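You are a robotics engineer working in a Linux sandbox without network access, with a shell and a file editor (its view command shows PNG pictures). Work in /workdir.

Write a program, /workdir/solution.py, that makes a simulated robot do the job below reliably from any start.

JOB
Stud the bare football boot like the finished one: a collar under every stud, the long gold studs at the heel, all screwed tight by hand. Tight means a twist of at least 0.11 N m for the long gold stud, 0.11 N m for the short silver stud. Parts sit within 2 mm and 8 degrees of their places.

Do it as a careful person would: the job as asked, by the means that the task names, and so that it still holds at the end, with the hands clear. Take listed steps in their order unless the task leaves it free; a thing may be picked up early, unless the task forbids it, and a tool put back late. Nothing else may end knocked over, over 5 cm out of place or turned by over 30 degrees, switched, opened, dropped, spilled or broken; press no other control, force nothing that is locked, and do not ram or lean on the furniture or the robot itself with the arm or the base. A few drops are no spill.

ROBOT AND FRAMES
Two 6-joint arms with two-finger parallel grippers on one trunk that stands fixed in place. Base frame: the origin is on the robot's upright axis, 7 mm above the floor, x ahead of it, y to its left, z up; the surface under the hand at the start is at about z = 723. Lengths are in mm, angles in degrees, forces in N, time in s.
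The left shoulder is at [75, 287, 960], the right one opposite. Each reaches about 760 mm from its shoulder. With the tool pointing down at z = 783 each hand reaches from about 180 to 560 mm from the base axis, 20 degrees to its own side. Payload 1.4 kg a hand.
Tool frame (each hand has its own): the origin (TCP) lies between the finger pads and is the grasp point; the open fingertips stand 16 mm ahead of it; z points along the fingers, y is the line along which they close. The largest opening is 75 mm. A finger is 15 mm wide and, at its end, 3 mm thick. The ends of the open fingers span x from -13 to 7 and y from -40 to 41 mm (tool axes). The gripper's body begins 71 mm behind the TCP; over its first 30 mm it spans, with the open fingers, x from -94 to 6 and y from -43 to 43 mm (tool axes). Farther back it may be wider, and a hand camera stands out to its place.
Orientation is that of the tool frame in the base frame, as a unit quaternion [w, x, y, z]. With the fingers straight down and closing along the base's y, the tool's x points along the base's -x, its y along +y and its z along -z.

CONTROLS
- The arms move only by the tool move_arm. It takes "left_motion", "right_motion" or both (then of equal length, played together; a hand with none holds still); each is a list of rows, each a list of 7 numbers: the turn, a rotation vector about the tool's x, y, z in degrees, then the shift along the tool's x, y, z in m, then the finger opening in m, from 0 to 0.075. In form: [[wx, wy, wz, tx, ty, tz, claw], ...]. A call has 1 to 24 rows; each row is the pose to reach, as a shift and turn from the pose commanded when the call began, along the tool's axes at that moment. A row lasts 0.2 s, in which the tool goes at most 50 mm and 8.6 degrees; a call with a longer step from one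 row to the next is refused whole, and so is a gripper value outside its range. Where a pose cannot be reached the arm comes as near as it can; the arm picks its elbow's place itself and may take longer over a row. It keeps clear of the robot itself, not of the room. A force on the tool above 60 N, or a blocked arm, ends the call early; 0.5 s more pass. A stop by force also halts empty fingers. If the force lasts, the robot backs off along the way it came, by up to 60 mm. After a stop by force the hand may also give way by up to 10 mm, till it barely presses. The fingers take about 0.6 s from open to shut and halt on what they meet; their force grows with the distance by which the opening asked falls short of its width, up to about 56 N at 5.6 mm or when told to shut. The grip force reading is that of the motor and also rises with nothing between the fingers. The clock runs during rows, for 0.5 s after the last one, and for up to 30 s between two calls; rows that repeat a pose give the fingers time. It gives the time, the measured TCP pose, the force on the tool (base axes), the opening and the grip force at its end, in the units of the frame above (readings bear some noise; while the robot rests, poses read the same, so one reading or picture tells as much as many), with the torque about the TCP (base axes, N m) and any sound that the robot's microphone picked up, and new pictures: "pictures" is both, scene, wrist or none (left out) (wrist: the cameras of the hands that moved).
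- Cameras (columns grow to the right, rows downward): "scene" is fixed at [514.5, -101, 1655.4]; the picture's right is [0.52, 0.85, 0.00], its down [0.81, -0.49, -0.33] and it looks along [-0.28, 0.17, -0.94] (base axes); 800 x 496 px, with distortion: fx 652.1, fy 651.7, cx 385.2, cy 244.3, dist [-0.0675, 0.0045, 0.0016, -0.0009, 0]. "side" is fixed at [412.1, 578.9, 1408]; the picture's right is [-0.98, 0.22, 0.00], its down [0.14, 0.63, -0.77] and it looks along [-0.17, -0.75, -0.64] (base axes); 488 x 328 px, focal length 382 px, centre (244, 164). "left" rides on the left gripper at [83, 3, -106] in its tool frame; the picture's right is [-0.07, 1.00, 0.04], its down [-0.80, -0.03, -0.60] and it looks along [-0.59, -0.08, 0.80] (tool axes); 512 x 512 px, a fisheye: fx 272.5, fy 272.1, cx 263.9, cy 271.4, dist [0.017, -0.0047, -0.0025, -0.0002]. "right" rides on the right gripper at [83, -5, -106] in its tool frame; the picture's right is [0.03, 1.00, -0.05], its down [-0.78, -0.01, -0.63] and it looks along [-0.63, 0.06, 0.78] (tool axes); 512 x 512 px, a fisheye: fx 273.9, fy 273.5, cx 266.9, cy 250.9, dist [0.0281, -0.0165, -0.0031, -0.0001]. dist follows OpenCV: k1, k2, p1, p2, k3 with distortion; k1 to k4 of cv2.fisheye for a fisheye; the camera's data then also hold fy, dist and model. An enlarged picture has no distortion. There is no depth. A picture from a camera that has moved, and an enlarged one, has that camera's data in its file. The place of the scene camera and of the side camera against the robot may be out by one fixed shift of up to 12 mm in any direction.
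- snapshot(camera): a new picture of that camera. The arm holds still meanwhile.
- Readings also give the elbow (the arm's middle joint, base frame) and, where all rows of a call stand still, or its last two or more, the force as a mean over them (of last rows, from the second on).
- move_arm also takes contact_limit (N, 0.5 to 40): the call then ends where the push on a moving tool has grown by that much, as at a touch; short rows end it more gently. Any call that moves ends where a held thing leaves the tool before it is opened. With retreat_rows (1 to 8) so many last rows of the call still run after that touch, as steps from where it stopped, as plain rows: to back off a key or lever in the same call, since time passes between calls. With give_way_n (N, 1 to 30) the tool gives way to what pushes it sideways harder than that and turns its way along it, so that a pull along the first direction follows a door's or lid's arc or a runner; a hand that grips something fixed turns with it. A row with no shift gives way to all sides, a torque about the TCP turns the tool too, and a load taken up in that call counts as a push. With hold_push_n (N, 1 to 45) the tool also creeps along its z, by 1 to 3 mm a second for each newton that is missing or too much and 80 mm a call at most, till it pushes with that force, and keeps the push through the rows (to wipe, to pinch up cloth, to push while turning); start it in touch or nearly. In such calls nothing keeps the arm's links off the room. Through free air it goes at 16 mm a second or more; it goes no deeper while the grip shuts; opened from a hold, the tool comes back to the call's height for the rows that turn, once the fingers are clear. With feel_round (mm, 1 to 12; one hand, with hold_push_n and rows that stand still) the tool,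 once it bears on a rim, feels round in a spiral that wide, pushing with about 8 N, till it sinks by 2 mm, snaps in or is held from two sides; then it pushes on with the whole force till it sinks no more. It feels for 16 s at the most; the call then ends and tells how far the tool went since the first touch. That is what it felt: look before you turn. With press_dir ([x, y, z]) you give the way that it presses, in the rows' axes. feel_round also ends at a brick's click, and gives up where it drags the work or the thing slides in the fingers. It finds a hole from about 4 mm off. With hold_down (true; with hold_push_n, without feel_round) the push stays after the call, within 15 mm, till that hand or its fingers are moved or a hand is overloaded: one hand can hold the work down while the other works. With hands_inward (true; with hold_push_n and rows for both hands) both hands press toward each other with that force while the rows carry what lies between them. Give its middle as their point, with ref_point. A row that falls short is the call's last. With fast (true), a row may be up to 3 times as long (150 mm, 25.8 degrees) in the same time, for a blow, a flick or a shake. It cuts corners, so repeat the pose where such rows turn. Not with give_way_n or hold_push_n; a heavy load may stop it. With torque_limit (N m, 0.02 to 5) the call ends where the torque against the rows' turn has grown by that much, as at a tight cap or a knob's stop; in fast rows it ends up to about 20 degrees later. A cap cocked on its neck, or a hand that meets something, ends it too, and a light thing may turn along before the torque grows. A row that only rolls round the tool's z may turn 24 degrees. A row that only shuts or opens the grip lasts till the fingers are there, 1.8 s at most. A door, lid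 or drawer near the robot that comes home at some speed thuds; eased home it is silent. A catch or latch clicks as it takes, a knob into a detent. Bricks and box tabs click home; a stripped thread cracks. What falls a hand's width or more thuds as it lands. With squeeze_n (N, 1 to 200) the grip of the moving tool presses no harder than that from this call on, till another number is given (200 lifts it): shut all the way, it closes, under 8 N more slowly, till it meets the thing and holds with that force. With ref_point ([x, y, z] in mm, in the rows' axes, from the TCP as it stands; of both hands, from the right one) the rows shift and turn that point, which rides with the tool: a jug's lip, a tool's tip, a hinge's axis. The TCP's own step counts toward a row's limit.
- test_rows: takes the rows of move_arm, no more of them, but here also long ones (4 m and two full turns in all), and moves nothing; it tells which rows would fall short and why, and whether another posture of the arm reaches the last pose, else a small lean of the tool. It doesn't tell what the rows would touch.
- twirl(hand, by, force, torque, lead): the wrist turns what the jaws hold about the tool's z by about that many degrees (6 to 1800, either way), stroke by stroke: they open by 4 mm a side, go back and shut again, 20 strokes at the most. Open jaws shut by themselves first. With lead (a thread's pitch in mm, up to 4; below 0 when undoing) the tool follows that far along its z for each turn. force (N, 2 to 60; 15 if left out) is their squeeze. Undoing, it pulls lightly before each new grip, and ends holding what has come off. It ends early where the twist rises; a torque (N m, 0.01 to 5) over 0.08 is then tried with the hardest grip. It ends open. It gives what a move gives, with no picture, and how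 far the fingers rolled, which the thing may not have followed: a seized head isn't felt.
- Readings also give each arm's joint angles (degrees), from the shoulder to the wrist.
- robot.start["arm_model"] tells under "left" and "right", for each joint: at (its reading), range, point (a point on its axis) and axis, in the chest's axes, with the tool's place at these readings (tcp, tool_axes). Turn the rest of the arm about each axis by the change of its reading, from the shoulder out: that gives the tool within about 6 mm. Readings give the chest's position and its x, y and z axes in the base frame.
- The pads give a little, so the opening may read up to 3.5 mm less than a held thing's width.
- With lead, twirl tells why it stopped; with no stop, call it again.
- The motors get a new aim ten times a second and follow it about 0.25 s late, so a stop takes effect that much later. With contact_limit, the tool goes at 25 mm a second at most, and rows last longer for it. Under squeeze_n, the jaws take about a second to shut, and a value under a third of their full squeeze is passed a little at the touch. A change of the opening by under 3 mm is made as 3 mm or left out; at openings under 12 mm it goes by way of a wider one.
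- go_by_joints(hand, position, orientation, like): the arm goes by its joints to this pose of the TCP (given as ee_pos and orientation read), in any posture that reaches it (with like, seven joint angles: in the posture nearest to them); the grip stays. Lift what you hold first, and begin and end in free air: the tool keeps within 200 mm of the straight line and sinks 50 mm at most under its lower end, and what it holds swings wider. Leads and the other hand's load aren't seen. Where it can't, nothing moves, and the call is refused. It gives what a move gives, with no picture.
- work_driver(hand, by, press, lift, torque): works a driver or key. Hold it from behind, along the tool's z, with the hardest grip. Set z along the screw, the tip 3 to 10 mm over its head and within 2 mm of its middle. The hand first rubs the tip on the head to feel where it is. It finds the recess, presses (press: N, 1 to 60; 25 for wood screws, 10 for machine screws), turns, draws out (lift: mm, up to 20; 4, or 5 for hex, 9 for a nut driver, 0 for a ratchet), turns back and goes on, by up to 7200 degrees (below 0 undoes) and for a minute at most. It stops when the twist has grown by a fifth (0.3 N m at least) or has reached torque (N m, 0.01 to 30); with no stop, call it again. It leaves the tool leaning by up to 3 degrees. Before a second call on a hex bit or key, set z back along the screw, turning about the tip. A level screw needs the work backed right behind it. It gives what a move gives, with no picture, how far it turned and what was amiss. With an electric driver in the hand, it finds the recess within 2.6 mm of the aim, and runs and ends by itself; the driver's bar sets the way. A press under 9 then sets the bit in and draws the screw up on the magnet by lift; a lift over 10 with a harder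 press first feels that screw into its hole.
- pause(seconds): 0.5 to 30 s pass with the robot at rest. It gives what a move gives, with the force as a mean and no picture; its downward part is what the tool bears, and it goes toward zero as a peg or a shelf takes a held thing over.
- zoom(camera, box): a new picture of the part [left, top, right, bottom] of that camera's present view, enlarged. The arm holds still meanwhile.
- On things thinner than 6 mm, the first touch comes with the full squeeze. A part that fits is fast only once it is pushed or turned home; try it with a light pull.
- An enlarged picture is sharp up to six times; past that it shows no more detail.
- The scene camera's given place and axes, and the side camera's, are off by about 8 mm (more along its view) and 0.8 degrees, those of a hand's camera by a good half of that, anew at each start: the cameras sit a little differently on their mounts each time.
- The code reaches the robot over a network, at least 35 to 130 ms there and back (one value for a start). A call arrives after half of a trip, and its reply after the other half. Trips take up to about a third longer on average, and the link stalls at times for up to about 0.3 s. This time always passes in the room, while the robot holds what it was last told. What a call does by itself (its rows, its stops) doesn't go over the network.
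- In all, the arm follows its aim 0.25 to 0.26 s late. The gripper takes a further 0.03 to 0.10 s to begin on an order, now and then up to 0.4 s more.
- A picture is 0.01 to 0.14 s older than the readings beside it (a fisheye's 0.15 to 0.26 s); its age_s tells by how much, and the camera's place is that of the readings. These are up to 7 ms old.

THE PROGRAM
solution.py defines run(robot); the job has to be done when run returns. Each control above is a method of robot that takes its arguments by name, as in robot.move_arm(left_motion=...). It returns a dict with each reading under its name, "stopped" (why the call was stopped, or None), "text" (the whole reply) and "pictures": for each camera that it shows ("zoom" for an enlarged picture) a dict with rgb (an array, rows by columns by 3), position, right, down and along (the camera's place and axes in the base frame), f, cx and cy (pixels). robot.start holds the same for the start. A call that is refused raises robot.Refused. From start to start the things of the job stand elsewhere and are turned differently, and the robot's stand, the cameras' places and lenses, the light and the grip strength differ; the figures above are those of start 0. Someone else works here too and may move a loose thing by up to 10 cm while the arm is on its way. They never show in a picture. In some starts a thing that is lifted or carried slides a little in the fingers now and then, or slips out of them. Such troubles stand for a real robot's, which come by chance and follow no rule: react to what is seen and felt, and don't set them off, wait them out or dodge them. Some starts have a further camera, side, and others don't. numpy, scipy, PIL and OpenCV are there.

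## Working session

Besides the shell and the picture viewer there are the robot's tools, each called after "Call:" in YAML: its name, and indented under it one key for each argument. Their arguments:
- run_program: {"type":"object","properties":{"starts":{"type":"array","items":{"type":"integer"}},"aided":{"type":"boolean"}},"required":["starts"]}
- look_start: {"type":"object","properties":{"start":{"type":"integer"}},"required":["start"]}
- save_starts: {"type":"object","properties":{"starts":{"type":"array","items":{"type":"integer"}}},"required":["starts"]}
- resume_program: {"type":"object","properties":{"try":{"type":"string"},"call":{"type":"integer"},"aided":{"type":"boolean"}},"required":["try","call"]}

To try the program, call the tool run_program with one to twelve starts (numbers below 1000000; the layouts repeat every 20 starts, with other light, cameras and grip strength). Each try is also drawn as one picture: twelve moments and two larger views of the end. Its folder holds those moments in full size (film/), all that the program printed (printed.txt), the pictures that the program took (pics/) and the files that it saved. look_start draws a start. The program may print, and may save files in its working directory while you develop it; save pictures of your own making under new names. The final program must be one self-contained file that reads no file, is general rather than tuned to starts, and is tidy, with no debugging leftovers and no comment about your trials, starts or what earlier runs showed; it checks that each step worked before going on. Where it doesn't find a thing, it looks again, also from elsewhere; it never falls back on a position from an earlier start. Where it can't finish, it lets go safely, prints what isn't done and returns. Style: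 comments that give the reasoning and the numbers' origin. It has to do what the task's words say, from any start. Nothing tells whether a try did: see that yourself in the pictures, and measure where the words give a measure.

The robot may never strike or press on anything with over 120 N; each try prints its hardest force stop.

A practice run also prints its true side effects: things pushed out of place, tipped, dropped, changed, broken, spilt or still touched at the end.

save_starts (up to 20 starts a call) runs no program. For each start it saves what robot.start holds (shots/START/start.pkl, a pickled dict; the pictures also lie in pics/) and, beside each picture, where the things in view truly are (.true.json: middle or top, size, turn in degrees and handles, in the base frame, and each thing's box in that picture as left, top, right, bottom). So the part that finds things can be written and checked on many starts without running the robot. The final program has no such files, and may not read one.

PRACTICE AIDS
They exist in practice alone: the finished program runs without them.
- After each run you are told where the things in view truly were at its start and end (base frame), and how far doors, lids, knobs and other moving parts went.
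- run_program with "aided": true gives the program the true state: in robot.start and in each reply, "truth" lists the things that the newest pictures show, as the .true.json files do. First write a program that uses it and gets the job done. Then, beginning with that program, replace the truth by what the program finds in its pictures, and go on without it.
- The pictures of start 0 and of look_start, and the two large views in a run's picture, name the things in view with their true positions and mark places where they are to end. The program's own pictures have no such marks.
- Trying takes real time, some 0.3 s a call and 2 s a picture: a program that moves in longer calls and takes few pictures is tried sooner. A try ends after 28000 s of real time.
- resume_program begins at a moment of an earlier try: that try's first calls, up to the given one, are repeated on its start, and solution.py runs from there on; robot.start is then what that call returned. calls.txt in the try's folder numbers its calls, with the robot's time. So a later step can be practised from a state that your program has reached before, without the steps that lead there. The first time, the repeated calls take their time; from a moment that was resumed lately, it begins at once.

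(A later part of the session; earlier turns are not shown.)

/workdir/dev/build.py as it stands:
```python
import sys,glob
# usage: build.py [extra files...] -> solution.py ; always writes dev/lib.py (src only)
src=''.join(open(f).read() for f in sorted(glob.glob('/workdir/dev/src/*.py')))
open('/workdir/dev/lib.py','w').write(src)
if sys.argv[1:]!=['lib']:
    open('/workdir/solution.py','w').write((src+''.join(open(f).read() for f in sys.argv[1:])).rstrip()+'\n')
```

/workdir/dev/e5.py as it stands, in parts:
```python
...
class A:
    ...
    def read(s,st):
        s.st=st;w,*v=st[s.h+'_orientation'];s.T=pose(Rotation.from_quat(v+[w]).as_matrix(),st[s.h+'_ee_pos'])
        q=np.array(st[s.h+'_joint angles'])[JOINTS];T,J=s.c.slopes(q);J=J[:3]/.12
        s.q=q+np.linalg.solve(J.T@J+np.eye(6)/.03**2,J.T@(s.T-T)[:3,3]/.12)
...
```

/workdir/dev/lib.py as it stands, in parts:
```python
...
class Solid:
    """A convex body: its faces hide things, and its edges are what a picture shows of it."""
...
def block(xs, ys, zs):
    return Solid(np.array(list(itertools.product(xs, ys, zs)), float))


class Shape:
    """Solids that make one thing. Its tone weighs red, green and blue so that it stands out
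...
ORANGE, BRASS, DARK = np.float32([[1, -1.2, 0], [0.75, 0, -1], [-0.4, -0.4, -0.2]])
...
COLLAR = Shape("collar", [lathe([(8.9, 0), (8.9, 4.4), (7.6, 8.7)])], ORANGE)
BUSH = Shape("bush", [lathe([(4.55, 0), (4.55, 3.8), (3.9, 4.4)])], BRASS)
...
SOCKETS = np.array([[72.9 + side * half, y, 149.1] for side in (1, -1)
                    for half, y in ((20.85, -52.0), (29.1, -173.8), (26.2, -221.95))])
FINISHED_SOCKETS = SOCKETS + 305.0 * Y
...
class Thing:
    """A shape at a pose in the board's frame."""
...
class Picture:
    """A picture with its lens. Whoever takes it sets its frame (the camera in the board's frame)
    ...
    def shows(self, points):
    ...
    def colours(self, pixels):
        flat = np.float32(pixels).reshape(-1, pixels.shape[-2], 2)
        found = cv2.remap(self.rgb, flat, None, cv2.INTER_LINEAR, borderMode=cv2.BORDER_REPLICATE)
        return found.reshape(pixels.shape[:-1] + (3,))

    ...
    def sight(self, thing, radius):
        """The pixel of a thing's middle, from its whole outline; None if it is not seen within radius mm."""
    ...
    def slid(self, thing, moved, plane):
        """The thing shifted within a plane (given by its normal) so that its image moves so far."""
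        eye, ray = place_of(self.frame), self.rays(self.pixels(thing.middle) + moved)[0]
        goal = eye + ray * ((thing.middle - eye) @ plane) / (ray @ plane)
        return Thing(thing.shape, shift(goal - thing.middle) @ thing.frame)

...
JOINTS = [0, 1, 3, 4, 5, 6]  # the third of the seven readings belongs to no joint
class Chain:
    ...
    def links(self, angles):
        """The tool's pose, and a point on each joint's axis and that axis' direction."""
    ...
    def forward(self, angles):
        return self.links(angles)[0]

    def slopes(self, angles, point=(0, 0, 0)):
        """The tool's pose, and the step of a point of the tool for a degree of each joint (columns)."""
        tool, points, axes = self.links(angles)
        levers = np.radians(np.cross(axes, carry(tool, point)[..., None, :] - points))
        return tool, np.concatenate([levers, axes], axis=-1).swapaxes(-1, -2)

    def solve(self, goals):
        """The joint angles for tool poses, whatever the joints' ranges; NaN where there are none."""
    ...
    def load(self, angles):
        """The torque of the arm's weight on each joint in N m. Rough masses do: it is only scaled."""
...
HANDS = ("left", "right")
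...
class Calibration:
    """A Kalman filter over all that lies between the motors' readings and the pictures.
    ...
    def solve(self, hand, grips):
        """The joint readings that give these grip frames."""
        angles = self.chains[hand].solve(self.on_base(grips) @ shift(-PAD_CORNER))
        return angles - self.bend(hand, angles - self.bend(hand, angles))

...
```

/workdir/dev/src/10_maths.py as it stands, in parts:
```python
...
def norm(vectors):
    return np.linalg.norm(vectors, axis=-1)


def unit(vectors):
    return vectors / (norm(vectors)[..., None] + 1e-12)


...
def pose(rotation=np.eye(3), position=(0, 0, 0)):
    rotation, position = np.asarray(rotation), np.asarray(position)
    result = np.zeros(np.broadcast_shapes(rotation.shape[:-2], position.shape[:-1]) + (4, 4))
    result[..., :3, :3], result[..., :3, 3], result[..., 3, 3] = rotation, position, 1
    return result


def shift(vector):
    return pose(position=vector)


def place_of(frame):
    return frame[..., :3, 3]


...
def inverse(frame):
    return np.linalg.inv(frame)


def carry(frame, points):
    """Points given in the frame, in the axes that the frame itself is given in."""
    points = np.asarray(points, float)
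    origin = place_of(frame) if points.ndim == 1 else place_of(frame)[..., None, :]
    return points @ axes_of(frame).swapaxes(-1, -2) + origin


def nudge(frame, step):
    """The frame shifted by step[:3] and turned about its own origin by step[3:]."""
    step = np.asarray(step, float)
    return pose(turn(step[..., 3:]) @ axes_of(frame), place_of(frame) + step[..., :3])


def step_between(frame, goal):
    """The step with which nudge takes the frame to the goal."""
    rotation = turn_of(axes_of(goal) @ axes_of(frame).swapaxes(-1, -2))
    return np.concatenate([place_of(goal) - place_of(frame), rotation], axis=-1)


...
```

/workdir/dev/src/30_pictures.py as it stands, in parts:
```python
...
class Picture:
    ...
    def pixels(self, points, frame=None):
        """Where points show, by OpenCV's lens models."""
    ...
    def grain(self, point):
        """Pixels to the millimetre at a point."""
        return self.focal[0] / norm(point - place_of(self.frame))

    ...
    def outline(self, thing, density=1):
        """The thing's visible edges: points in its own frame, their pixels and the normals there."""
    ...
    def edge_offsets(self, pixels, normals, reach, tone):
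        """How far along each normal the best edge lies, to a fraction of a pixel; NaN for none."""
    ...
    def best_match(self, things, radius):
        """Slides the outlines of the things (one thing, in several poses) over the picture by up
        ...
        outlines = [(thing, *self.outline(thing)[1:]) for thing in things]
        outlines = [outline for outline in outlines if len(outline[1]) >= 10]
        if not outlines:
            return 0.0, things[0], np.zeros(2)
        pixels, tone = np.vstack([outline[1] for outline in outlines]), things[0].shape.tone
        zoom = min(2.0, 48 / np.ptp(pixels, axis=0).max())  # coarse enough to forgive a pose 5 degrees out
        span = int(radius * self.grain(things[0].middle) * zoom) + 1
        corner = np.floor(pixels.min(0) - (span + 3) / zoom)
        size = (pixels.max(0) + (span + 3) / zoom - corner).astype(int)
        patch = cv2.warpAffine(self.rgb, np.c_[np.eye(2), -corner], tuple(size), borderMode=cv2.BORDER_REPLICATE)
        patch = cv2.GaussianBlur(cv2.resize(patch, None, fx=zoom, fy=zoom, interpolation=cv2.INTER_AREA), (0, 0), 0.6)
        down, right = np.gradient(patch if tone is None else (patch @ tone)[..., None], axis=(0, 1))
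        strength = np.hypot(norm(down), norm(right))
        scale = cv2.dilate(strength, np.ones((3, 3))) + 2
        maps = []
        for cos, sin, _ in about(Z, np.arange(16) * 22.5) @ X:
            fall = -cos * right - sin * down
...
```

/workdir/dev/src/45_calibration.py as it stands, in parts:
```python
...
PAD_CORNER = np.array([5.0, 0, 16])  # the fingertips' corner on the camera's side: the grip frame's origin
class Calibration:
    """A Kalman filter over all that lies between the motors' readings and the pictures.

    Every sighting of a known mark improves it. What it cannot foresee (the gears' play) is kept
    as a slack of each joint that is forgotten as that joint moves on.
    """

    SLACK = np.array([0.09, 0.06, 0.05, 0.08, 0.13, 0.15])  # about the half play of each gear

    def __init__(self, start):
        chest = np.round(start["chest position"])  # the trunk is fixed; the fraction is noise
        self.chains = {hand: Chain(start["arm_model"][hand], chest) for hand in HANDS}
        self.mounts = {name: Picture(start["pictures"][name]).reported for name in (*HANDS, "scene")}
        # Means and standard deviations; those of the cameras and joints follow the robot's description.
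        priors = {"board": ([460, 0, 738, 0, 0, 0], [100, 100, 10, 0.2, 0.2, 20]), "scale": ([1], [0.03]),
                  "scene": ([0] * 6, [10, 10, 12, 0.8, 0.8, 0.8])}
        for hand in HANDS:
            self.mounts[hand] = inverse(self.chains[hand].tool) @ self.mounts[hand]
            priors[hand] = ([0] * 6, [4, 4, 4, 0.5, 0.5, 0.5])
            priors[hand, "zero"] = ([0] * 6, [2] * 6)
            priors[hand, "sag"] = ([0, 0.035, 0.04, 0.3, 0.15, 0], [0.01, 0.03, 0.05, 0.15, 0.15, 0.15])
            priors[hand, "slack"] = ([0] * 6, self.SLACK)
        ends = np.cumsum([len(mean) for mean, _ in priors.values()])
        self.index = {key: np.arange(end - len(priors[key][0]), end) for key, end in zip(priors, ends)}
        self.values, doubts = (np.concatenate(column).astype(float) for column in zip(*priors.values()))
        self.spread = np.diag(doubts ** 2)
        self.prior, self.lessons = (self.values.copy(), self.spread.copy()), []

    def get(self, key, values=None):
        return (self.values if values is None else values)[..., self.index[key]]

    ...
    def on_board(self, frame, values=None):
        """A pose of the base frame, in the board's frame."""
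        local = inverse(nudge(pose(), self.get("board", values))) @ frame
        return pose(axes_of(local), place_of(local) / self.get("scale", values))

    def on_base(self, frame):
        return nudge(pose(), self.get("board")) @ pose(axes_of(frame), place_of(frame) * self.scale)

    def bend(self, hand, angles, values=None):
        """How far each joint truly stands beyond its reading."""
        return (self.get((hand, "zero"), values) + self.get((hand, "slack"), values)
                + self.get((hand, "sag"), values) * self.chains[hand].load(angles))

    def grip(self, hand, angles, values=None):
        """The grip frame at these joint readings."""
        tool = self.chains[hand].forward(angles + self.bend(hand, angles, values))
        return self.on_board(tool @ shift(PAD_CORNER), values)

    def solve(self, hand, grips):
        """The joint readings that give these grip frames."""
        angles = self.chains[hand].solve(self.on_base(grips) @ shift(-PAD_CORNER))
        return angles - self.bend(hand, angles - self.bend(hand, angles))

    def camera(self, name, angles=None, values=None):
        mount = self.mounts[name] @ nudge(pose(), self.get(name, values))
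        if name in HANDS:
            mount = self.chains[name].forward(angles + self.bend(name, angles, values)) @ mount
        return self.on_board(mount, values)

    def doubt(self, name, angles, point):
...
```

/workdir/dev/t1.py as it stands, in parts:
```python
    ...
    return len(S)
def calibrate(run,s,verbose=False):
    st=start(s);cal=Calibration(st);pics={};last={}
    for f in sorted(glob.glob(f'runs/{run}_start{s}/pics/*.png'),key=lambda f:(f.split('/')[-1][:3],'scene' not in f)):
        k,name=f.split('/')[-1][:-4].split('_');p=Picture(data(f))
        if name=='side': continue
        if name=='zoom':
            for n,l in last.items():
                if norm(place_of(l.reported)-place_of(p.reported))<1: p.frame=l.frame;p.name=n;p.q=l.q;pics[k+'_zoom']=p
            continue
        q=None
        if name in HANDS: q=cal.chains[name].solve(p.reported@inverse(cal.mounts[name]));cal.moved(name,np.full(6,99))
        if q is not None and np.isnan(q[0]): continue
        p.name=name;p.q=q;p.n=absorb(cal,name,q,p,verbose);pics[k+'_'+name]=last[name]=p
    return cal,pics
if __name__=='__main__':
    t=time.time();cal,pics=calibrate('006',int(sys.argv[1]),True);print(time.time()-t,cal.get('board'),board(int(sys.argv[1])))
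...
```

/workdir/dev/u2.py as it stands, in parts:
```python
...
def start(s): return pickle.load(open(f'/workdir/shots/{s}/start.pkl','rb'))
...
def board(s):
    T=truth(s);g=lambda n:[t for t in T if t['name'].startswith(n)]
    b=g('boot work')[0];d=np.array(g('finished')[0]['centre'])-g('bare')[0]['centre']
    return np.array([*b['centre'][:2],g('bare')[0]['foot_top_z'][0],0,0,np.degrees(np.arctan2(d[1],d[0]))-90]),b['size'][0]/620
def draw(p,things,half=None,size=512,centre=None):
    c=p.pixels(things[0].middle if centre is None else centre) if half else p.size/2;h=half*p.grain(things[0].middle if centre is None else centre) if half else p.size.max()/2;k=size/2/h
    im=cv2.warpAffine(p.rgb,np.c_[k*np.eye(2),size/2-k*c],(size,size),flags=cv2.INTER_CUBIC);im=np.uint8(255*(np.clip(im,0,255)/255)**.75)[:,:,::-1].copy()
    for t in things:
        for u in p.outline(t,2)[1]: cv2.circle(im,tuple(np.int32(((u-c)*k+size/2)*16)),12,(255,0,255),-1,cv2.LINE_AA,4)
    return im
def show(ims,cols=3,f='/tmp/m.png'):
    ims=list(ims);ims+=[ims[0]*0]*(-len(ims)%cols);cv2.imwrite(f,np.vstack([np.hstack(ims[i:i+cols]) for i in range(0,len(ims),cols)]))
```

View /tmp/m.png

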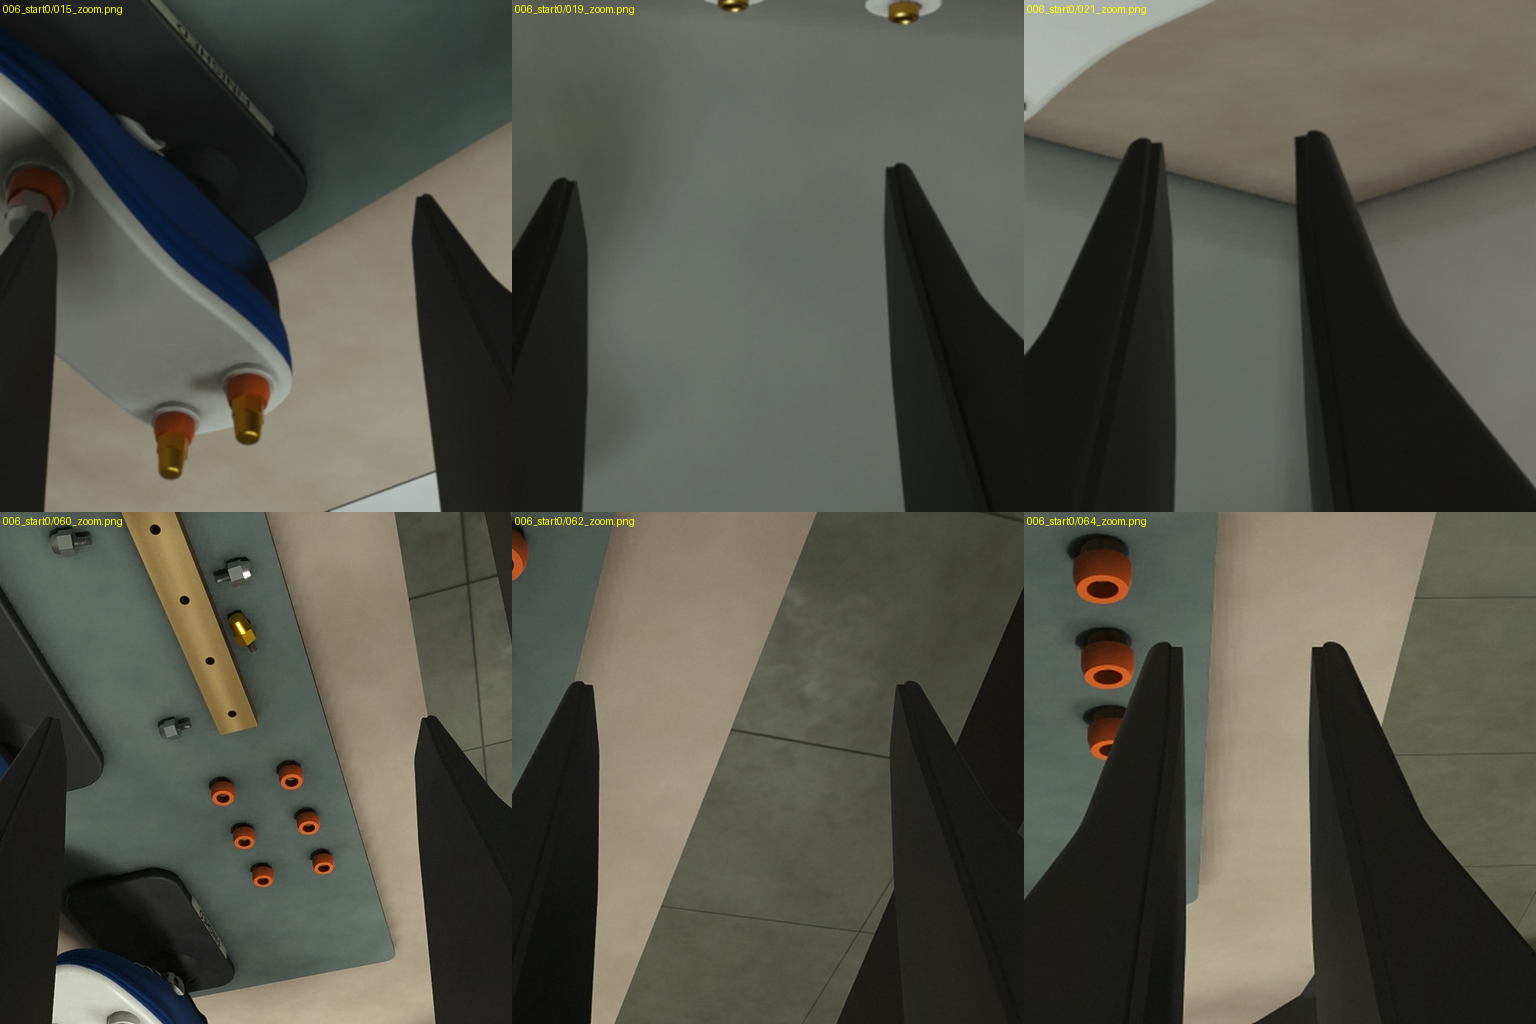

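```bash
cd /workdir; cat > dev/t2.py <<'E'
from u2 import *
from scipy.optimize import minimize
views,XX=pickle.load(open('/tmp/ba.pkl','rb'))
print(XX[[0,3,6,7,8,9,12,13,14,15,18,23]].T)
sets=[]
for s in (0,2,10,16):
    b,sc=board(s);B=nudge(pose(),b);st=start(s);cal=Calibration(st);L=pickle.load(open(f'runs/006_start{s}/log.pkl','rb'))
    for h in HANDS:
        c=cal.chains[h];Hc=cal.mounts[h];R=[];F=[]
        for v in views:
            if v['s']!=s or h not in v['f'] or '000_' in v['f'] or len(v['O'])<12: continue
            Tr=Picture(dict(v['p'],rgb=np.zeros((4,4,3)))).reported@inverse(Hc);LL=[l for l in L if l['h']==h];i=int(np.argmin([norm(l['st'][h+'_ee_pos']-Tr[:3,3]) for l in LL]))
            q=c.solve(Tr);d=np.tanh((q-np.array(LL[i-1]['st'][h+'_joint angles'])[JOINTS])/.5)
            Tt=inverse(v['T']);Tt[:3,3]*=sc;Tt=B@Tt@inverse(Hc);T,J=c.slopes(q);_,P,A=c.links(q);g=c.load(q);p=place_of(T)
            R.append(step_between(T,Tt))
            tr=lambda a:np.r_[a,0,0,0];ro=lambda a,o:np.r_[np.radians(np.cross(a,p-o)),a]
            f={'baseT':np.array([tr(a) for a in np.eye(3)]+[ro(Z,0)/5]).T,'tilt':np.array([ro(X,P[1]),ro(Y,P[1])]).T,'scale':tr(p-b[:3])[:,None]/100,
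               'eyeT':np.array([tr(a) for a in T[:3,:3].T]).T,'eyeR':np.array([ro(a,place_of(T@Hc)) for a in T[:3,:3].T]).T,'zero':J,
               'sag':J*g*[0,.035,.04,.3,.3,0],'gain':J*(q-[20,40,90,30,90,0])/60,'sin':np.c_[J*np.sin(np.radians(q)),J*np.cos(np.radians(q))],
               'sin2':np.c_[J*np.sin(np.radians(2*q)),J*np.cos(np.radians(2*q))],'sin4':np.c_[J*np.sin(np.radians(4*q)),J*np.cos(np.radians(4*q))],
               'len':np.array([tr(unit(P[k+1]-P[k])) for k in(1,2,3)]+[tr(A[1]),tr(np.cross(A[1],Z))]).T,
               'axes':np.array([ro(unit(np.cross(A[k],A[k+1])),P[k+1]) for k in(0,3,4)]+[ro(unit(P[k+1]-P[k]),P[k]) for k in(1,2)]).T}
            for j in range(6): f['dir%d'%j]=(J*d)[:,[j]];f['n%d'%j]=J[:,[j]]
            for j in (3,4,5): f['gs%d'%j]=(J*np.tanh(g/[1,.2,.2,.05,.05,.005]))[:,[j]]
            f['nT']=np.eye(6)[:,:3];f['nR']=np.eye(6)[:,3:];F.append(f)
        from scipy.linalg import block_diag
        M={k:(block_diag(*[f[k] for f in F]) if k[0]=='n' else np.vstack([f[k] for f in F])) for k in F[0]}
        sets.append((np.ravel(R),M,np.array([m@m.T for m in M.values()])))
keys=list(M)
def fit(drop):
    m=np.array([not k.startswith(drop) for k in keys],float)
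    def nll(x):
        v=np.exp(2*x)*m;t=0;g=0
        for r,M,G in sets:
            K=np.tensordot(v,G,1)+1e-5*np.eye(len(r));Ki=np.linalg.inv(K);a=Ki@r;t+=.5*r@a+.5*np.linalg.slogdet(K)[1];g=g+np.tensordot(G,Ki-np.outer(a,a),2)*v
        return t,g
    rs=minimize(nll,np.full(len(keys),-1.),jac=True,method='L-BFGS-B',bounds=[(-6,3)]*len(keys));print(drop,round(rs.fun),{k:float(round(np.exp(x),2)) for k,x,u in zip(keys,rs.x,m) if u});return np.exp(2*rs.x)*m
v=fit(('zz',))
for r,M,G in sets:
    a=np.linalg.solve(np.tensordot(v,G,1),r);e={k:x*M[k].T@a for k,x in zip(keys,v)};print(e['tilt'],'dir',np.ravel([e['dir%d'%j] for j in range(6)]),'gs',np.ravel([e['gs%d'%j] for j in(3,4,5)]),'sag',e['sag'],'gain',e['gain'])
fit(('sin','len','axes','gain'));fit(('sin','len','axes','gain','gs'));fit(('sin','len','axes','gain','gs','dir'));
E
OMP_NUM_THREADS=1 dev/py dev/t2.py
```

```text
[[-104.64  -51.41   99.55   47.11  102.65   44.23   98.81   46.53  101.8    43.8   -82.42  -82.73]
 [  14.39   14.28   82.84   83.04  131.24  131.3  -221.99 -221.89 -173.85 -173.72  -58.27 -280.6 ]
 [   6.31    6.01  149.07  149.04  149.04  149.17  149.02  149.11  149.03  149.04   12.     11.94]]
('zz',) -96 {'baseT': 5.68, 'tilt': 0.47, 'scale': 0.13, 'eyeT': 3.6, 'eyeR': 0.23, 'zero': 1.3, 'sag': 1.24, 'gain': 0.0, 'sin': 0.0, 'sin2': 0.0, 'sin4': 0.01, 'len': 0.0, 'axes': 0.08, 'dir0': 0.12, 'n0': 0.07, 'dir1': 0.06, 'n1': 0.0, 'dir2': 0.06, 'n2': 0.02, 'dir3': 0.07, 'n3': 0.0, 'dir4': 0.17, 'n4': 0.0, 'dir5': 0.16, 'n5': 0.0, 'gs3': 2.06, 'gs4': 0.0, 'gs5': 0.0, 'nT': 0.31, 'nR': 0.1}
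[ 0.09 -0.41] dir [-0.12 -0.02  0.02 -0.04 -0.14 -0.09] gs [0.24 0.   0.  ] sag [0.   0.9  0.11 1.21 1.25 0.  ] gain [-0.  0.  0. -0. -0. -0.]
[-0.1  -0.87] dir [-0.16 -0.07 -0.05 -0.07 -0.15 -0.13] gs [1.18 0.   0.  ] sag [0.   0.97 0.6  0.94 1.4  0.  ] gain [-0.  0. -0. -0. -0. -0.]
[ 0.27 -0.55] dir [-0.09 -0.05  0.02 -0.04 -0.11 -0.22] gs [-0.82  0.    0.  ] sag [0.   1.42 0.18 0.33 0.05 0.  ] gain [-0.  0. -0. -0. -0. -0.]
[-0.13 -0.61] dir [ 0.03  0.04 -0.05 -0.07  0.18 -0.11] gs [1.74 0.   0.  ] sag [ 0.   -0.08 -0.06  1.13  0.89  0.  ] gain [ 0. -0. -0. -0. -0. -0.]
[-0.05 -0.06] dir [-0.11 -0.06  0.04 -0.05 -0.11 -0.06] gs [ 4.04  0.   -0.  ] sag [0.   1.04 0.44 1.29 0.1  0.  ] gain [-0.  0. -0.  0. -0. -0.]
[ 0.2  -0.25] dir [-0.1  -0.04 -0.05 -0.06 -0.19 -0.16] gs [1.14 0.   0.  ] sag [ 0.    0.37 -0.43  0.75  0.42  0.  ] gain [ 0.  0.  0. -0. -0. -0.]
[ 0.34 -0.91] dir [-0.13 -0.04  0.08 -0.08 -0.19 -0.21] gs [0.94 0.   0.  ] sag [0.   1.12 0.05 1.23 0.55 0.  ] gain [ 0.  0. -0. -0. -0. -0.]
[ 0.17 -0.47] dir [ 0.01 -0.02 -0.   -0.07 -0.19 -0.14] gs [0.9 0.  0. ] sag [0.   0.99 0.12 2.1  0.42 0.  ] gain [-0.  0. -0. -0. -0. -0.]
('sin', 'len', 'axes', 'gain') -95 {'baseT': 5.7, 'tilt': 0.48, 'scale': 0.15, 'eyeT': 3.6, 'eyeR': 0.23, 'zero': 1.31, 'sag': 1.27, 'dir0': 0.12, 'n0': 0.07, 'dir1': 0.06, 'n1': 0.0, 'dir2': 0.06, 'n2': 0.03, 'dir3': 0.07, 'n3': 0.0, 'dir4': 0.17, 'n4': 0.0, 'dir5': 0.16, 'n5': 0.0, 'gs3': 2.04, 'gs4': 0.0, 'gs5': 0.0, 'nT': 0.31, 'nR': 0.1}
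('sin', 'len', 'axes', 'gain', 'gs') -94 {'baseT': 5.7, 'tilt': 0.48, 'scale': 0.15, 'eyeT': 3.64, 'eyeR': 0.22, 'zero': 1.56, 'sag': 1.37, 'dir0': 0.12, 'n0': 0.07, 'dir1': 0.06, 'n1': 0.0, 'dir2': 0.05, 'n2': 0.03, 'dir3': 0.07, 'n3': 0.0, 'dir4': 0.17, 'n4': 0.0, 'dir5': 0.16, 'n5': 0.0, 'nT': 0.32, 'nR': 0.1}
('sin', 'len', 'axes', 'gain', 'gs', 'dir') -25 {'baseT': 5.45, 'tilt': 0.47, 'scale': 0.29, 'eyeT': 3.41, 'eyeR': 0.24, 'zero': 1.5, 'sag': 1.75, 'n0': 0.13, 'n1': 0.04, 'n2': 0.06, 'n3': 0.0, 'n4': 0.0, 'n5': 0.0, 'nT': 0.29, 'nR': 0.14}
```

```bash
cd /workdir; python3 - <<'E'
f='dev/src/45_calibration.py';s=open(f).read()
s=s.replace("SLACK = np.array([0.09, 0.06, 0.05, 0.08, 0.13, 0.15])  # about the half play of each gear","SLACK = np.array([0.09, 0.05, 0.06, 0.09, 0.12, 0.14])  # the scatter left in a fit of many views")
s=s.replace("""            priors[hand, "zero"] =""","""            priors[hand, "foot"] = ([0] * 6, [1, 1, 1, 0.4, 0.4, 0.1])
            priors[hand, "zero"] =""")
s=s.replace("[100, 100, 10, 0.2, 0.2, 20]","[100, 100, 10, 0.4, 0.4, 20]")
s=s.replace('''    def grip(self, hand, angles, values=None):
        """The grip frame at these joint readings."""
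        tool = self.chains[hand].forward(angles + self.bend(hand, angles, values))
        return self.on_board(tool @ shift(PAD_CORNER), values)
''','''    def foot(self, hand, values=None):
        """How the whole arm is out of place, about its shoulder."""
        shoulder = self.chains[hand].points[0]
        return nudge(shift(shoulder), self.get((hand, "foot"), values)) @ shift(-shoulder)

    def on_tool(self, hand, angles, frame, values=None):
        """Where a frame that rides on the tool is at these joint angles."""
        tool = self.chains[hand].forward(angles + self.bend(hand, angles, values))
        return self.on_board(self.foot(hand, values) @ tool @ frame, values)

    def grip(self, hand, angles, values=None):
        return self.on_tool(hand, angles, shift(PAD_CORNER), values)
''')
s=s.replace("self.chains[hand].solve(self.on_base(grips) @","self.chains[hand].solve(inverse(self.foot(hand)) @ self.on_base(grips) @")
s=s.replace("""        if name in HANDS:
            mount = self.chains[name].forward(angles + self.bend(name, angles, values)) @ mount
        return self.on_board(mount, values)
""","""        return self.on_tool(name, angles, mount, values) if name in HANDS else self.on_board(mount, values)
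""")
open(f,'w').write(s)
f='dev/src/30_pictures.py';s=open(f).read()
s=s.replace("size = (pixels.max(0) + (span + 3) / zoom - corner).astype(int)","size = (pixels.max(0) + (span + 3) / zoom - corner).astype(int) + 2")
open(f,'w').write(s)
E
sed -i 's/^PYTHONPATH/OMP_NUM_THREADS=1 OPENBLAS_NUM_THREADS=1 PYTHONPATH/' dev/py; cat dev/py; python3 dev/build.py lib; cat > dev/t3.py <<'E'
from t1 import *
from scipy.optimize import least_squares
if not os.path.exists('/tmp/fing.pkl'):
  D=[]
  for s in (0,2,10,16):
    cal,pics=calibrate('006',s);L=pickle.load(open(f'runs/006_start{s}/log.pkl','rb'));print(s,cal.scale,board(s)[1])
    for k,p in pics.items():
        if 'zoom' in k and p.name in HANDS:
            h=p.name;LL=[l for l in L if l['h']==h];l=min(LL,key=lambda l:norm(l['st'][h+'_ee_pos']-place_of(cal.chains[h].forward(p.q))))
            p.frame=shift(-PAD_CORNER)@cal.mounts[h]@nudge(pose(),cal.get(h));p.w=l['st'][h+'_grip_width'];D.append(p)
  pickle.dump(D,open('/tmp/fing.pkl','wb'))
D=pickle.load(open('/tmp/fing.pkl','rb'));print([p.w for p in D])
def finger(g,side):
    flat,far,pad,bump,b0,b1,t1,t2,gap,lean=g
    P=[(x,side*(y+lean*-z/20),z) for x,z in((0,0),(-flat,0),(2.5,-20),(-flat-far,-20)) for y in(0,pad)]
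    Bd=[(x,side*y,z) for y,z in((pad,0),(b0,bump),(b1,bump),(t1,-.7)) for x in(0,-flat)]+[(x,side*y,-20) for y in(pad,t2) for x in(2.5,-flat)]
    return Shape('f',[Solid(np.array(P)),Solid(np.array(Bd))],DARK,150)
scr=[Thing(Shape('s',[block((-60,20),(-60,60),(-40,-17))]),pose())]
g=np.array([12.5,18,1,.6,1.4,2.2,3,6.4,0,0]);F0=[p.frame for p in D];off=np.zeros((8,3))
def things(g,p): return [Thing(finger(g,sd),shift([0,sd*(p.w+g[8])/2,0])) for sd in(1,-1)]
for a in range(8):
    O=[]
    for p in D[3*a:3*a+3]:
        p.screens=scr
        for t in things(g,p):
            sc,_,mv=p.best_match([t],4);O.append((p,place_of(t.frame),p.pixels(place_of(t.frame))+mv))
    off[a]=least_squares(lambda x:np.ravel([p.pixels(P-x)-u for p,P,u in O]),np.zeros(3),loss='cauchy').x
def setp(x):
    for i,p in enumerate(D): p.frame=shift(x[10:].reshape(8,3)[i//3])@F0[i]
x=np.r_[g,off.ravel()]
for it in range(4):
    setp(x);E=[]
    for p in D:
        o=[p.outline(t) for t in things(x[:10],p)];U=np.vstack([a[1] for a in o]);N=np.vstack([a[2] for a in o]);e=p.edge_offsets(U,N,max(1.5,p.grain(np.zeros(3))*(.8 if it<2 else .3)),DARK);E.append((U+N*e[:,None])[np.isfinite(e)])
    def res(x):
        setp(x);r=[];sh=[finger(x[:10],sd) for sd in(1,-1)]
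        for p,e in zip(D,E):
            o=[p.outline(Thing(f,shift([0,sd*(p.w+x[8])/2,0])),2) for f,sd in zip(sh,(1,-1))];U=np.vstack([a[1] for a in o]);N=np.vstack([a[2] for a in o]);k=norm(e[:,None]-U).argmin(1);r.append(((e-U[k])*N[k]).sum(1))
        return np.concatenate(r)
    r=res(x);J=np.array([np.clip((res(x+d*.02)-r)/.02,-15,15) for d in np.eye(len(x))]).T;dx=0*x
    for k in range(6): w=1/(1+((r+J@dx)/.7)**2);dx=-np.linalg.solve(J.T@(J*w[:,None])+np.eye(len(x)),J.T@(w*r))
    x=x+dx;print(np.median(abs(r)),x[:10])
print(x[10:].reshape(8,3).T,x[10:].reshape(8,3).mean(0));setp(x)
show([draw(p,things(x[:10],p),12,400,np.array([0,p.w/2+2,-8])) for p in D[3:6]+D[12:15]])
E
dev/py dev/t3.py
```

```text
#!/bin/bash
OMP_NUM_THREADS=1 OPENBLAS_NUM_THREADS=1 PYTHONPATH=/workdir/dev:/workdir:$PYTHONPATH exec python3 "$@"
0 1.0206386593417585 1.017741935483871
2 1.0085870404420396 1.0064516129032257
10 0.9683444494938009 0.9661290322580646
16 1.0152853106293038 1.011290322580645
[75.0, 40.0, 12.0, 75.0, 40.0, 12.0, 75.1, 40.1, 11.9, 75.1, 40.1, 11.9, 75.0, 40.0, 12.0, 75.0, 40.0, 12.0, 75.1, 40.0, 11.9, 75.1, 40.0, 11.9]Traceback (most recent call last):
  File "/workdir/dev/t3.py", line 34, in <module>
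    o=[p.outline(t) for t in things(x[:10],p)];U=np.vstack([a[1] for a in o]);N=np.vstack([a[2] for a in o]);e=p.edge_offsets(U,N,max(1.5,p.grain(np.zeros(3))*(.8 if it<2 else .3)),DARK);E.append((U+N*e[:,None])[np.isfinite(e)])
                                                                                                               ~~~~~~~~~~~~~~^^^^^^^^^^^^^^^^^^^^^^^^^^^^^^^^^^^^^^^^^^^^^^^^^^^^^^^^^^^^^
  File "/workdir/dev/lib.py", line 278, in edge_offsets
    profile = self.colours(pixels[:, None] + normals[:, None] * steps[:, None])
  File "/workdir/dev/lib.py", line 259, in colours
    found = cv2.remap(self.rgb, flat, None, cv2.INTER_LINEAR, borderMode=cv2.BORDER_REPLICATE)
cv2.error: OpenCV(4.12.0) /io/opencv/modules/imgproc/src/imgwarp.cpp:1703: error: (-215:Assertion failed) !_map1.empty() in function 'remap'
```

View /tmp/m.png

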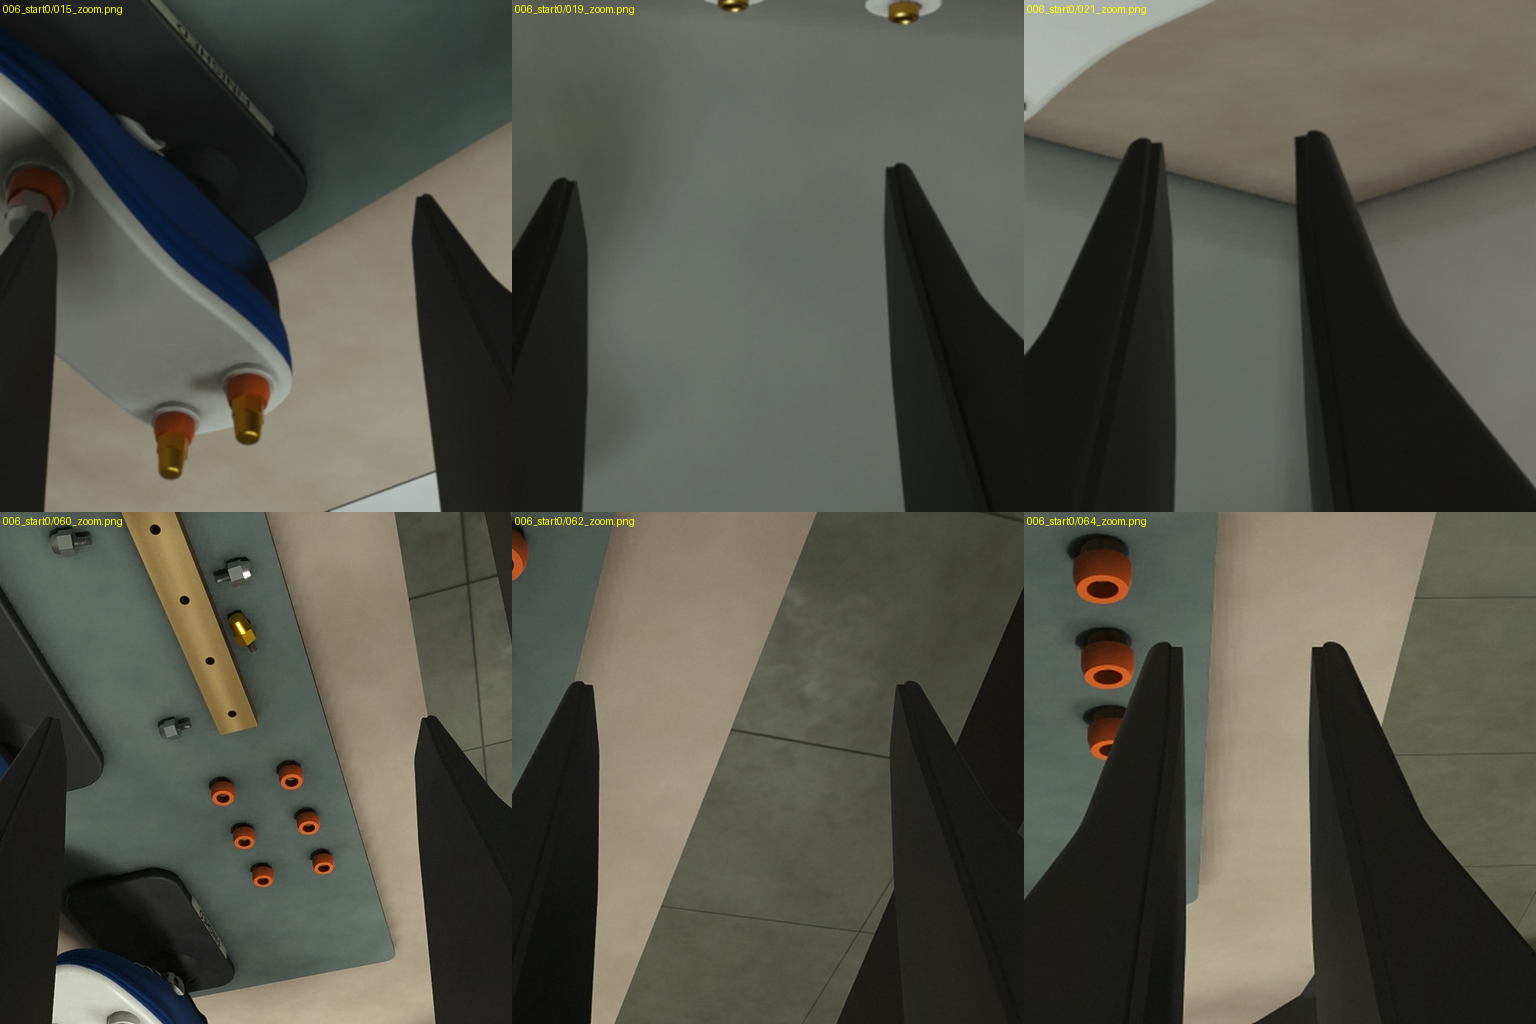

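```bash
cd /workdir; sed -i 's/block((-60,20),(-60,60),(-40,-17))/block((-60,3),(-60,60),(-40,-17))/' dev/t3.py; dev/py dev/t3.py
```

```text
[75.0, 40.0, 12.0, 75.0, 40.0, 12.0, 75.1, 40.1, 11.9, 75.1, 40.1, 11.9, 75.0, 40.0, 12.0, 75.0, 40.0, 12.0, 75.1, 40.0, 11.9, 75.1, 40.0, 11.9]
1.0489116772532998 [13.49 16.91  1.01  0.89  1.46  2.36  3.21  5.33  0.12 -0.1 ]
0.49067197920429395 [13.54 17.    1.04  0.89  1.47  2.45  3.21  5.33  0.15 -0.23]
0.4602693368183309 [13.59 16.96  1.06  0.89  1.48  2.46  3.22  5.33  0.16 -0.29]
0.45424205296233927 [13.54 17.01  1.06  0.89  1.49  2.47  3.22  5.33  0.17 -0.29]
[[-0.05 -1.83  0.37 -0.43  0.06 -0.83 -0.1  -0.9 ]
 [ 0.54 -0.08  0.12 -0.09  1.55 -0.41  0.19  0.72]
 [ 0.73  0.13  1.4   1.57  0.24  2.08  0.14  2.5 ]] [-0.46  0.32  1.1 ]
```

View /tmp/m.png

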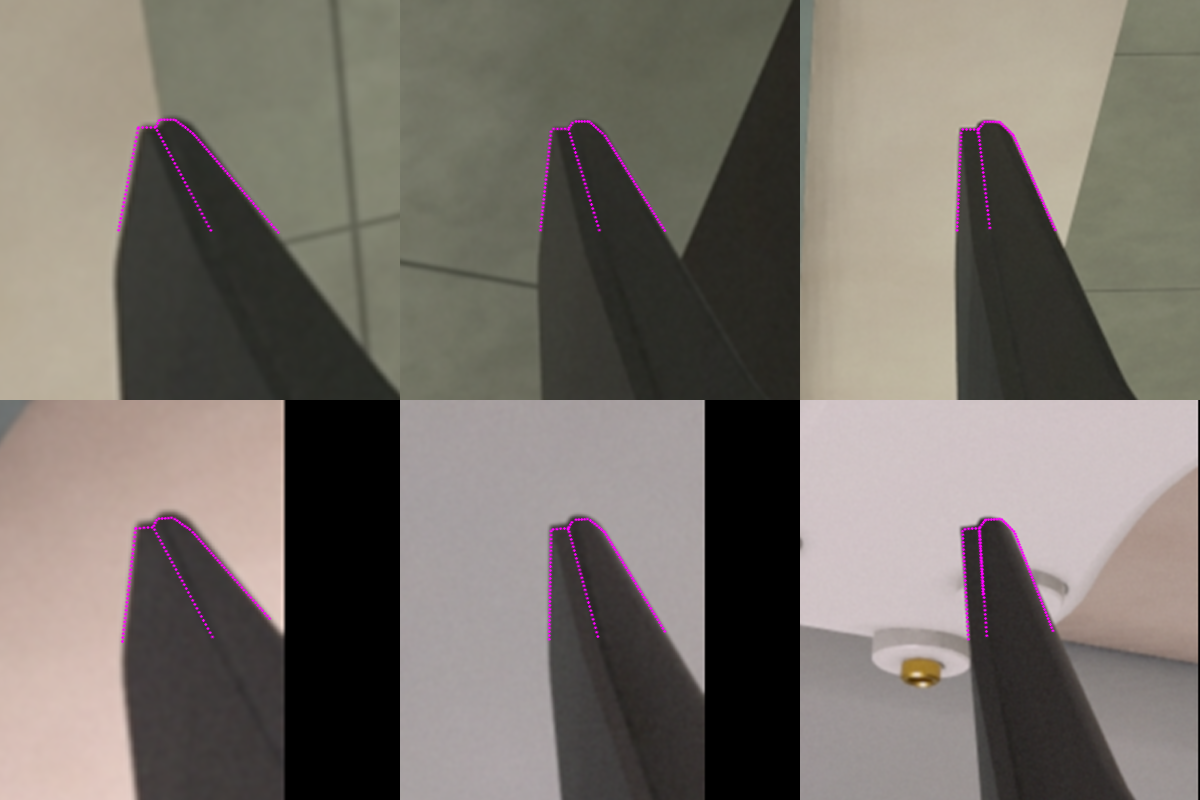

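```bash
cd /workdir; sed -i 's/def calibrate(run,s,verbose=False):/def calibrate(run,s,verbose=False,cal=None):/; s/cal=Calibration(st);pics/cal=cal or Calibration(st);pics/' dev/t1.py; cat > dev/t4.py <<'E'
from t1 import *
if not os.path.exists('/tmp/prof.pkl'):
    cal,pics=calibrate('006',0);cal.lessons=None
    P={}
    for r in('005','002'):
        for k,p in calibrate(r,0,False,cal)[1].items():
            if 'zoom' in k: P[r+k[:3]]=p
    pickle.dump(P,open('/tmp/prof.pkl','wb'))
P=pickle.load(open('/tmp/prof.pkl','rb'))
def grid(p,T,k=20,W=500,H=700,z0=-4):
    eye=carry(inverse(T),place_of(p.frame));x=unit(np.cross(eye,Z));print('elev',np.degrees(np.arcsin(unit(eye)[2])),norm(eye))
    U,V=np.meshgrid(np.arange(W),np.arange(H));Q=(U.ravel()[:,None]-W/2)/k*x+(z0+V.ravel()[:,None]/k)*Z
    im=p.colours(p.pixels(carry(T,Q)).reshape(H,W,2));im=(255*(im/255)**.7).astype(np.uint8)[:,:,::-1].copy();o=im.copy()
    for x in range(-12,13,2):
        cv2.line(o,(int(W/2+x*k),0),(int(W/2+x*k),H),(0,255,255));cv2.putText(im,str(x),(int(W/2+x*k),12),0,.4,(0,0,255))
    for z in range(-14,40,2):
        cv2.line(o,(0,int((z-z0)*k)),(W,int((z-z0)*k)),(0,255,255));cv2.putText(im,str(z),(0,int((z-z0)*k)),0,.4,(0,0,255))
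    return cv2.addWeighted(im,.8,o,.2,0)
def recentre(p,t):
    u=p.sight(t,2)
    if u is None: print('no sight');return t
    return p.slid(t,u-p.pixels(t.middle),unit(t.middle-place_of(p.frame)))
if __name__=='__main__':
    print(list(P));ims=[]
    for k,sh,S in(('005026',COLLAR,FINISHED_SOCKETS),('005029',COLLAR,FINISHED_SOCKETS),('005015',BUSH,SOCKETS)):
        p=P[k];S=S[p.shows(S)];c=S[norm(S-place_of(p.frame)).argmin()];t=recentre(p,Thing(sh,shift(c)));print(place_of(t.frame)-c);ims.append(grid(p,t.frame))
    show(ims)
E
dev/py dev/t4.py
```

```text
['005001', '005002', '005003', '005004', '005005', '005006', '005007', '005011', '005014', '005015', '005017', '005018', '005022', '005023', '005026', '005029', '002001', '002003', '002006', '002010', '002013']
[-0.08  0.07 -0.18]
elev 22.3770121624859 140.8376328977064
[ 0.01  0.27 -0.09]
elev 20.903920187790522 130.21641261622875
[-0.91 -0.02 -1.53]
elev 23.15083519101429 139.39977989418608
```

View /tmp/m.png

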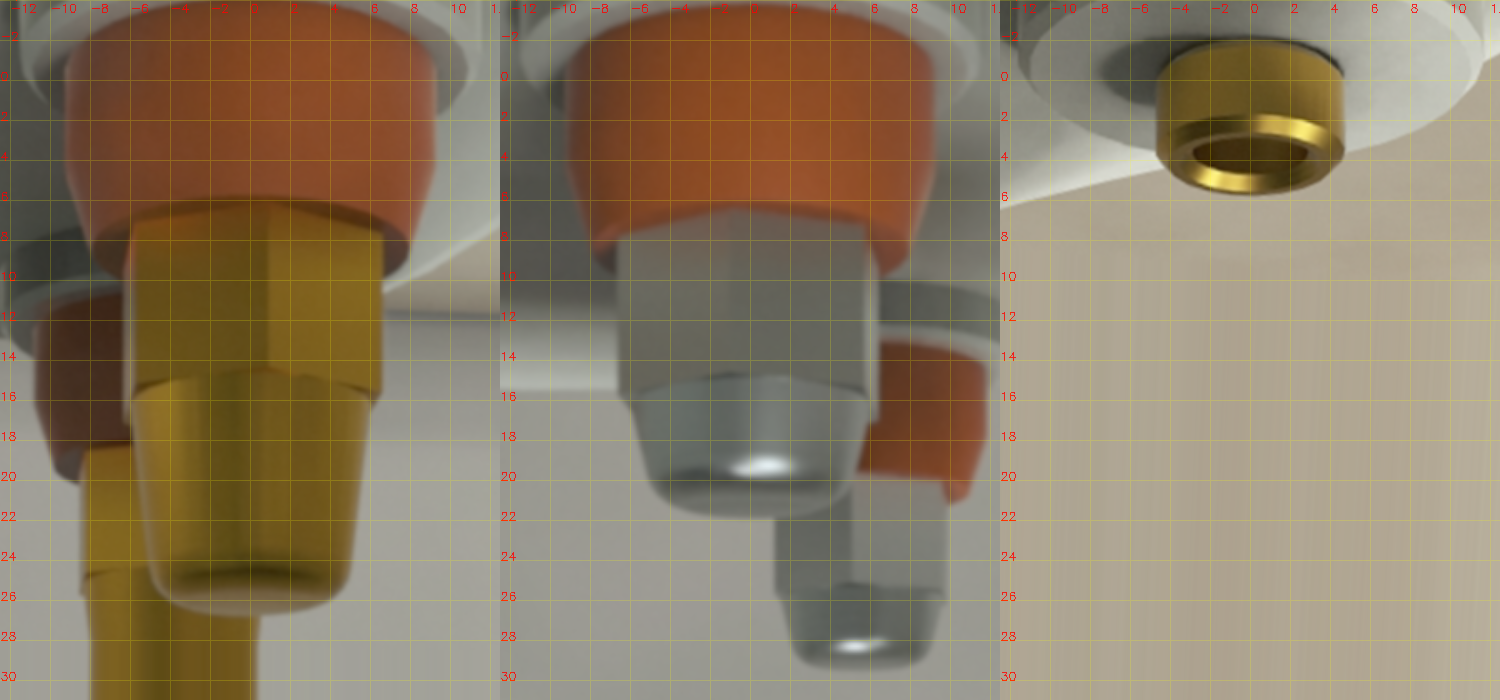

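```bash
cd /workdir; cat > /tmp/t.py <<'E'
from t1 import *
if not os.path.exists('/tmp/c0.pkl'):
    o={}
    for s in (0,16): cal,pics=calibrate('006',s);cal.lessons=None;o[s]=(cal,pics)
    pickle.dump(o,open('/tmp/c0.pkl','wb'))
o=pickle.load(open('/tmp/c0.pkl','rb'));ims=[]
for s in (0,16):
  cal,pics=o[s];L=pickle.load(open(f'runs/006_start{s}/log.pkl','rb'))
  Zs=[p for k,p in pics.items() if 'zoom' in k and p.name=='scene' and p.focal[0]<1300]
  for h,p in zip(HANDS,Zs):
    l=min([l for l in L if l['h']==h],key=lambda l:norm(np.array(l['st'][h+'_ee_pos'])-[480,60 if h=='left' else -60,1100]));q=np.array(l['st'][h+'_joint angles'])[JOINTS];G=cal.grip(h,q)
    c=p.pixels(carry(G,[-10,0,-100]));k=700/(330*p.grain(place_of(G)));im=cv2.warpAffine(p.rgb,np.c_[k*np.eye(2),[350,260]-k*c],(700,520));im=np.uint8(255*(im/255)**.55)[:,:,::-1].copy()
    print(carry(inverse(G),place_of(p.frame)))
    for b in (block((-99.5,.5),(-43,43),(-116,-86)),block((79,101),(-11,11),(-138,-116))):
        for e in b.ends: u=np.int32((p.pixels(carry(G,e/cal.scale))-c)*k+[350,260]);cv2.line(im,tuple(u[0]),tuple(u[1]),(0,255,255))
    ims.append(im)
show(ims,2)
E
dev/py /tmp/t.py
```

```text
[-160.48  572.86  -58.27]
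[  69.52 -553.33 -140.64]
[-324.26  564.62 -342.49]
[-342.79  173.65 -606.53]
```

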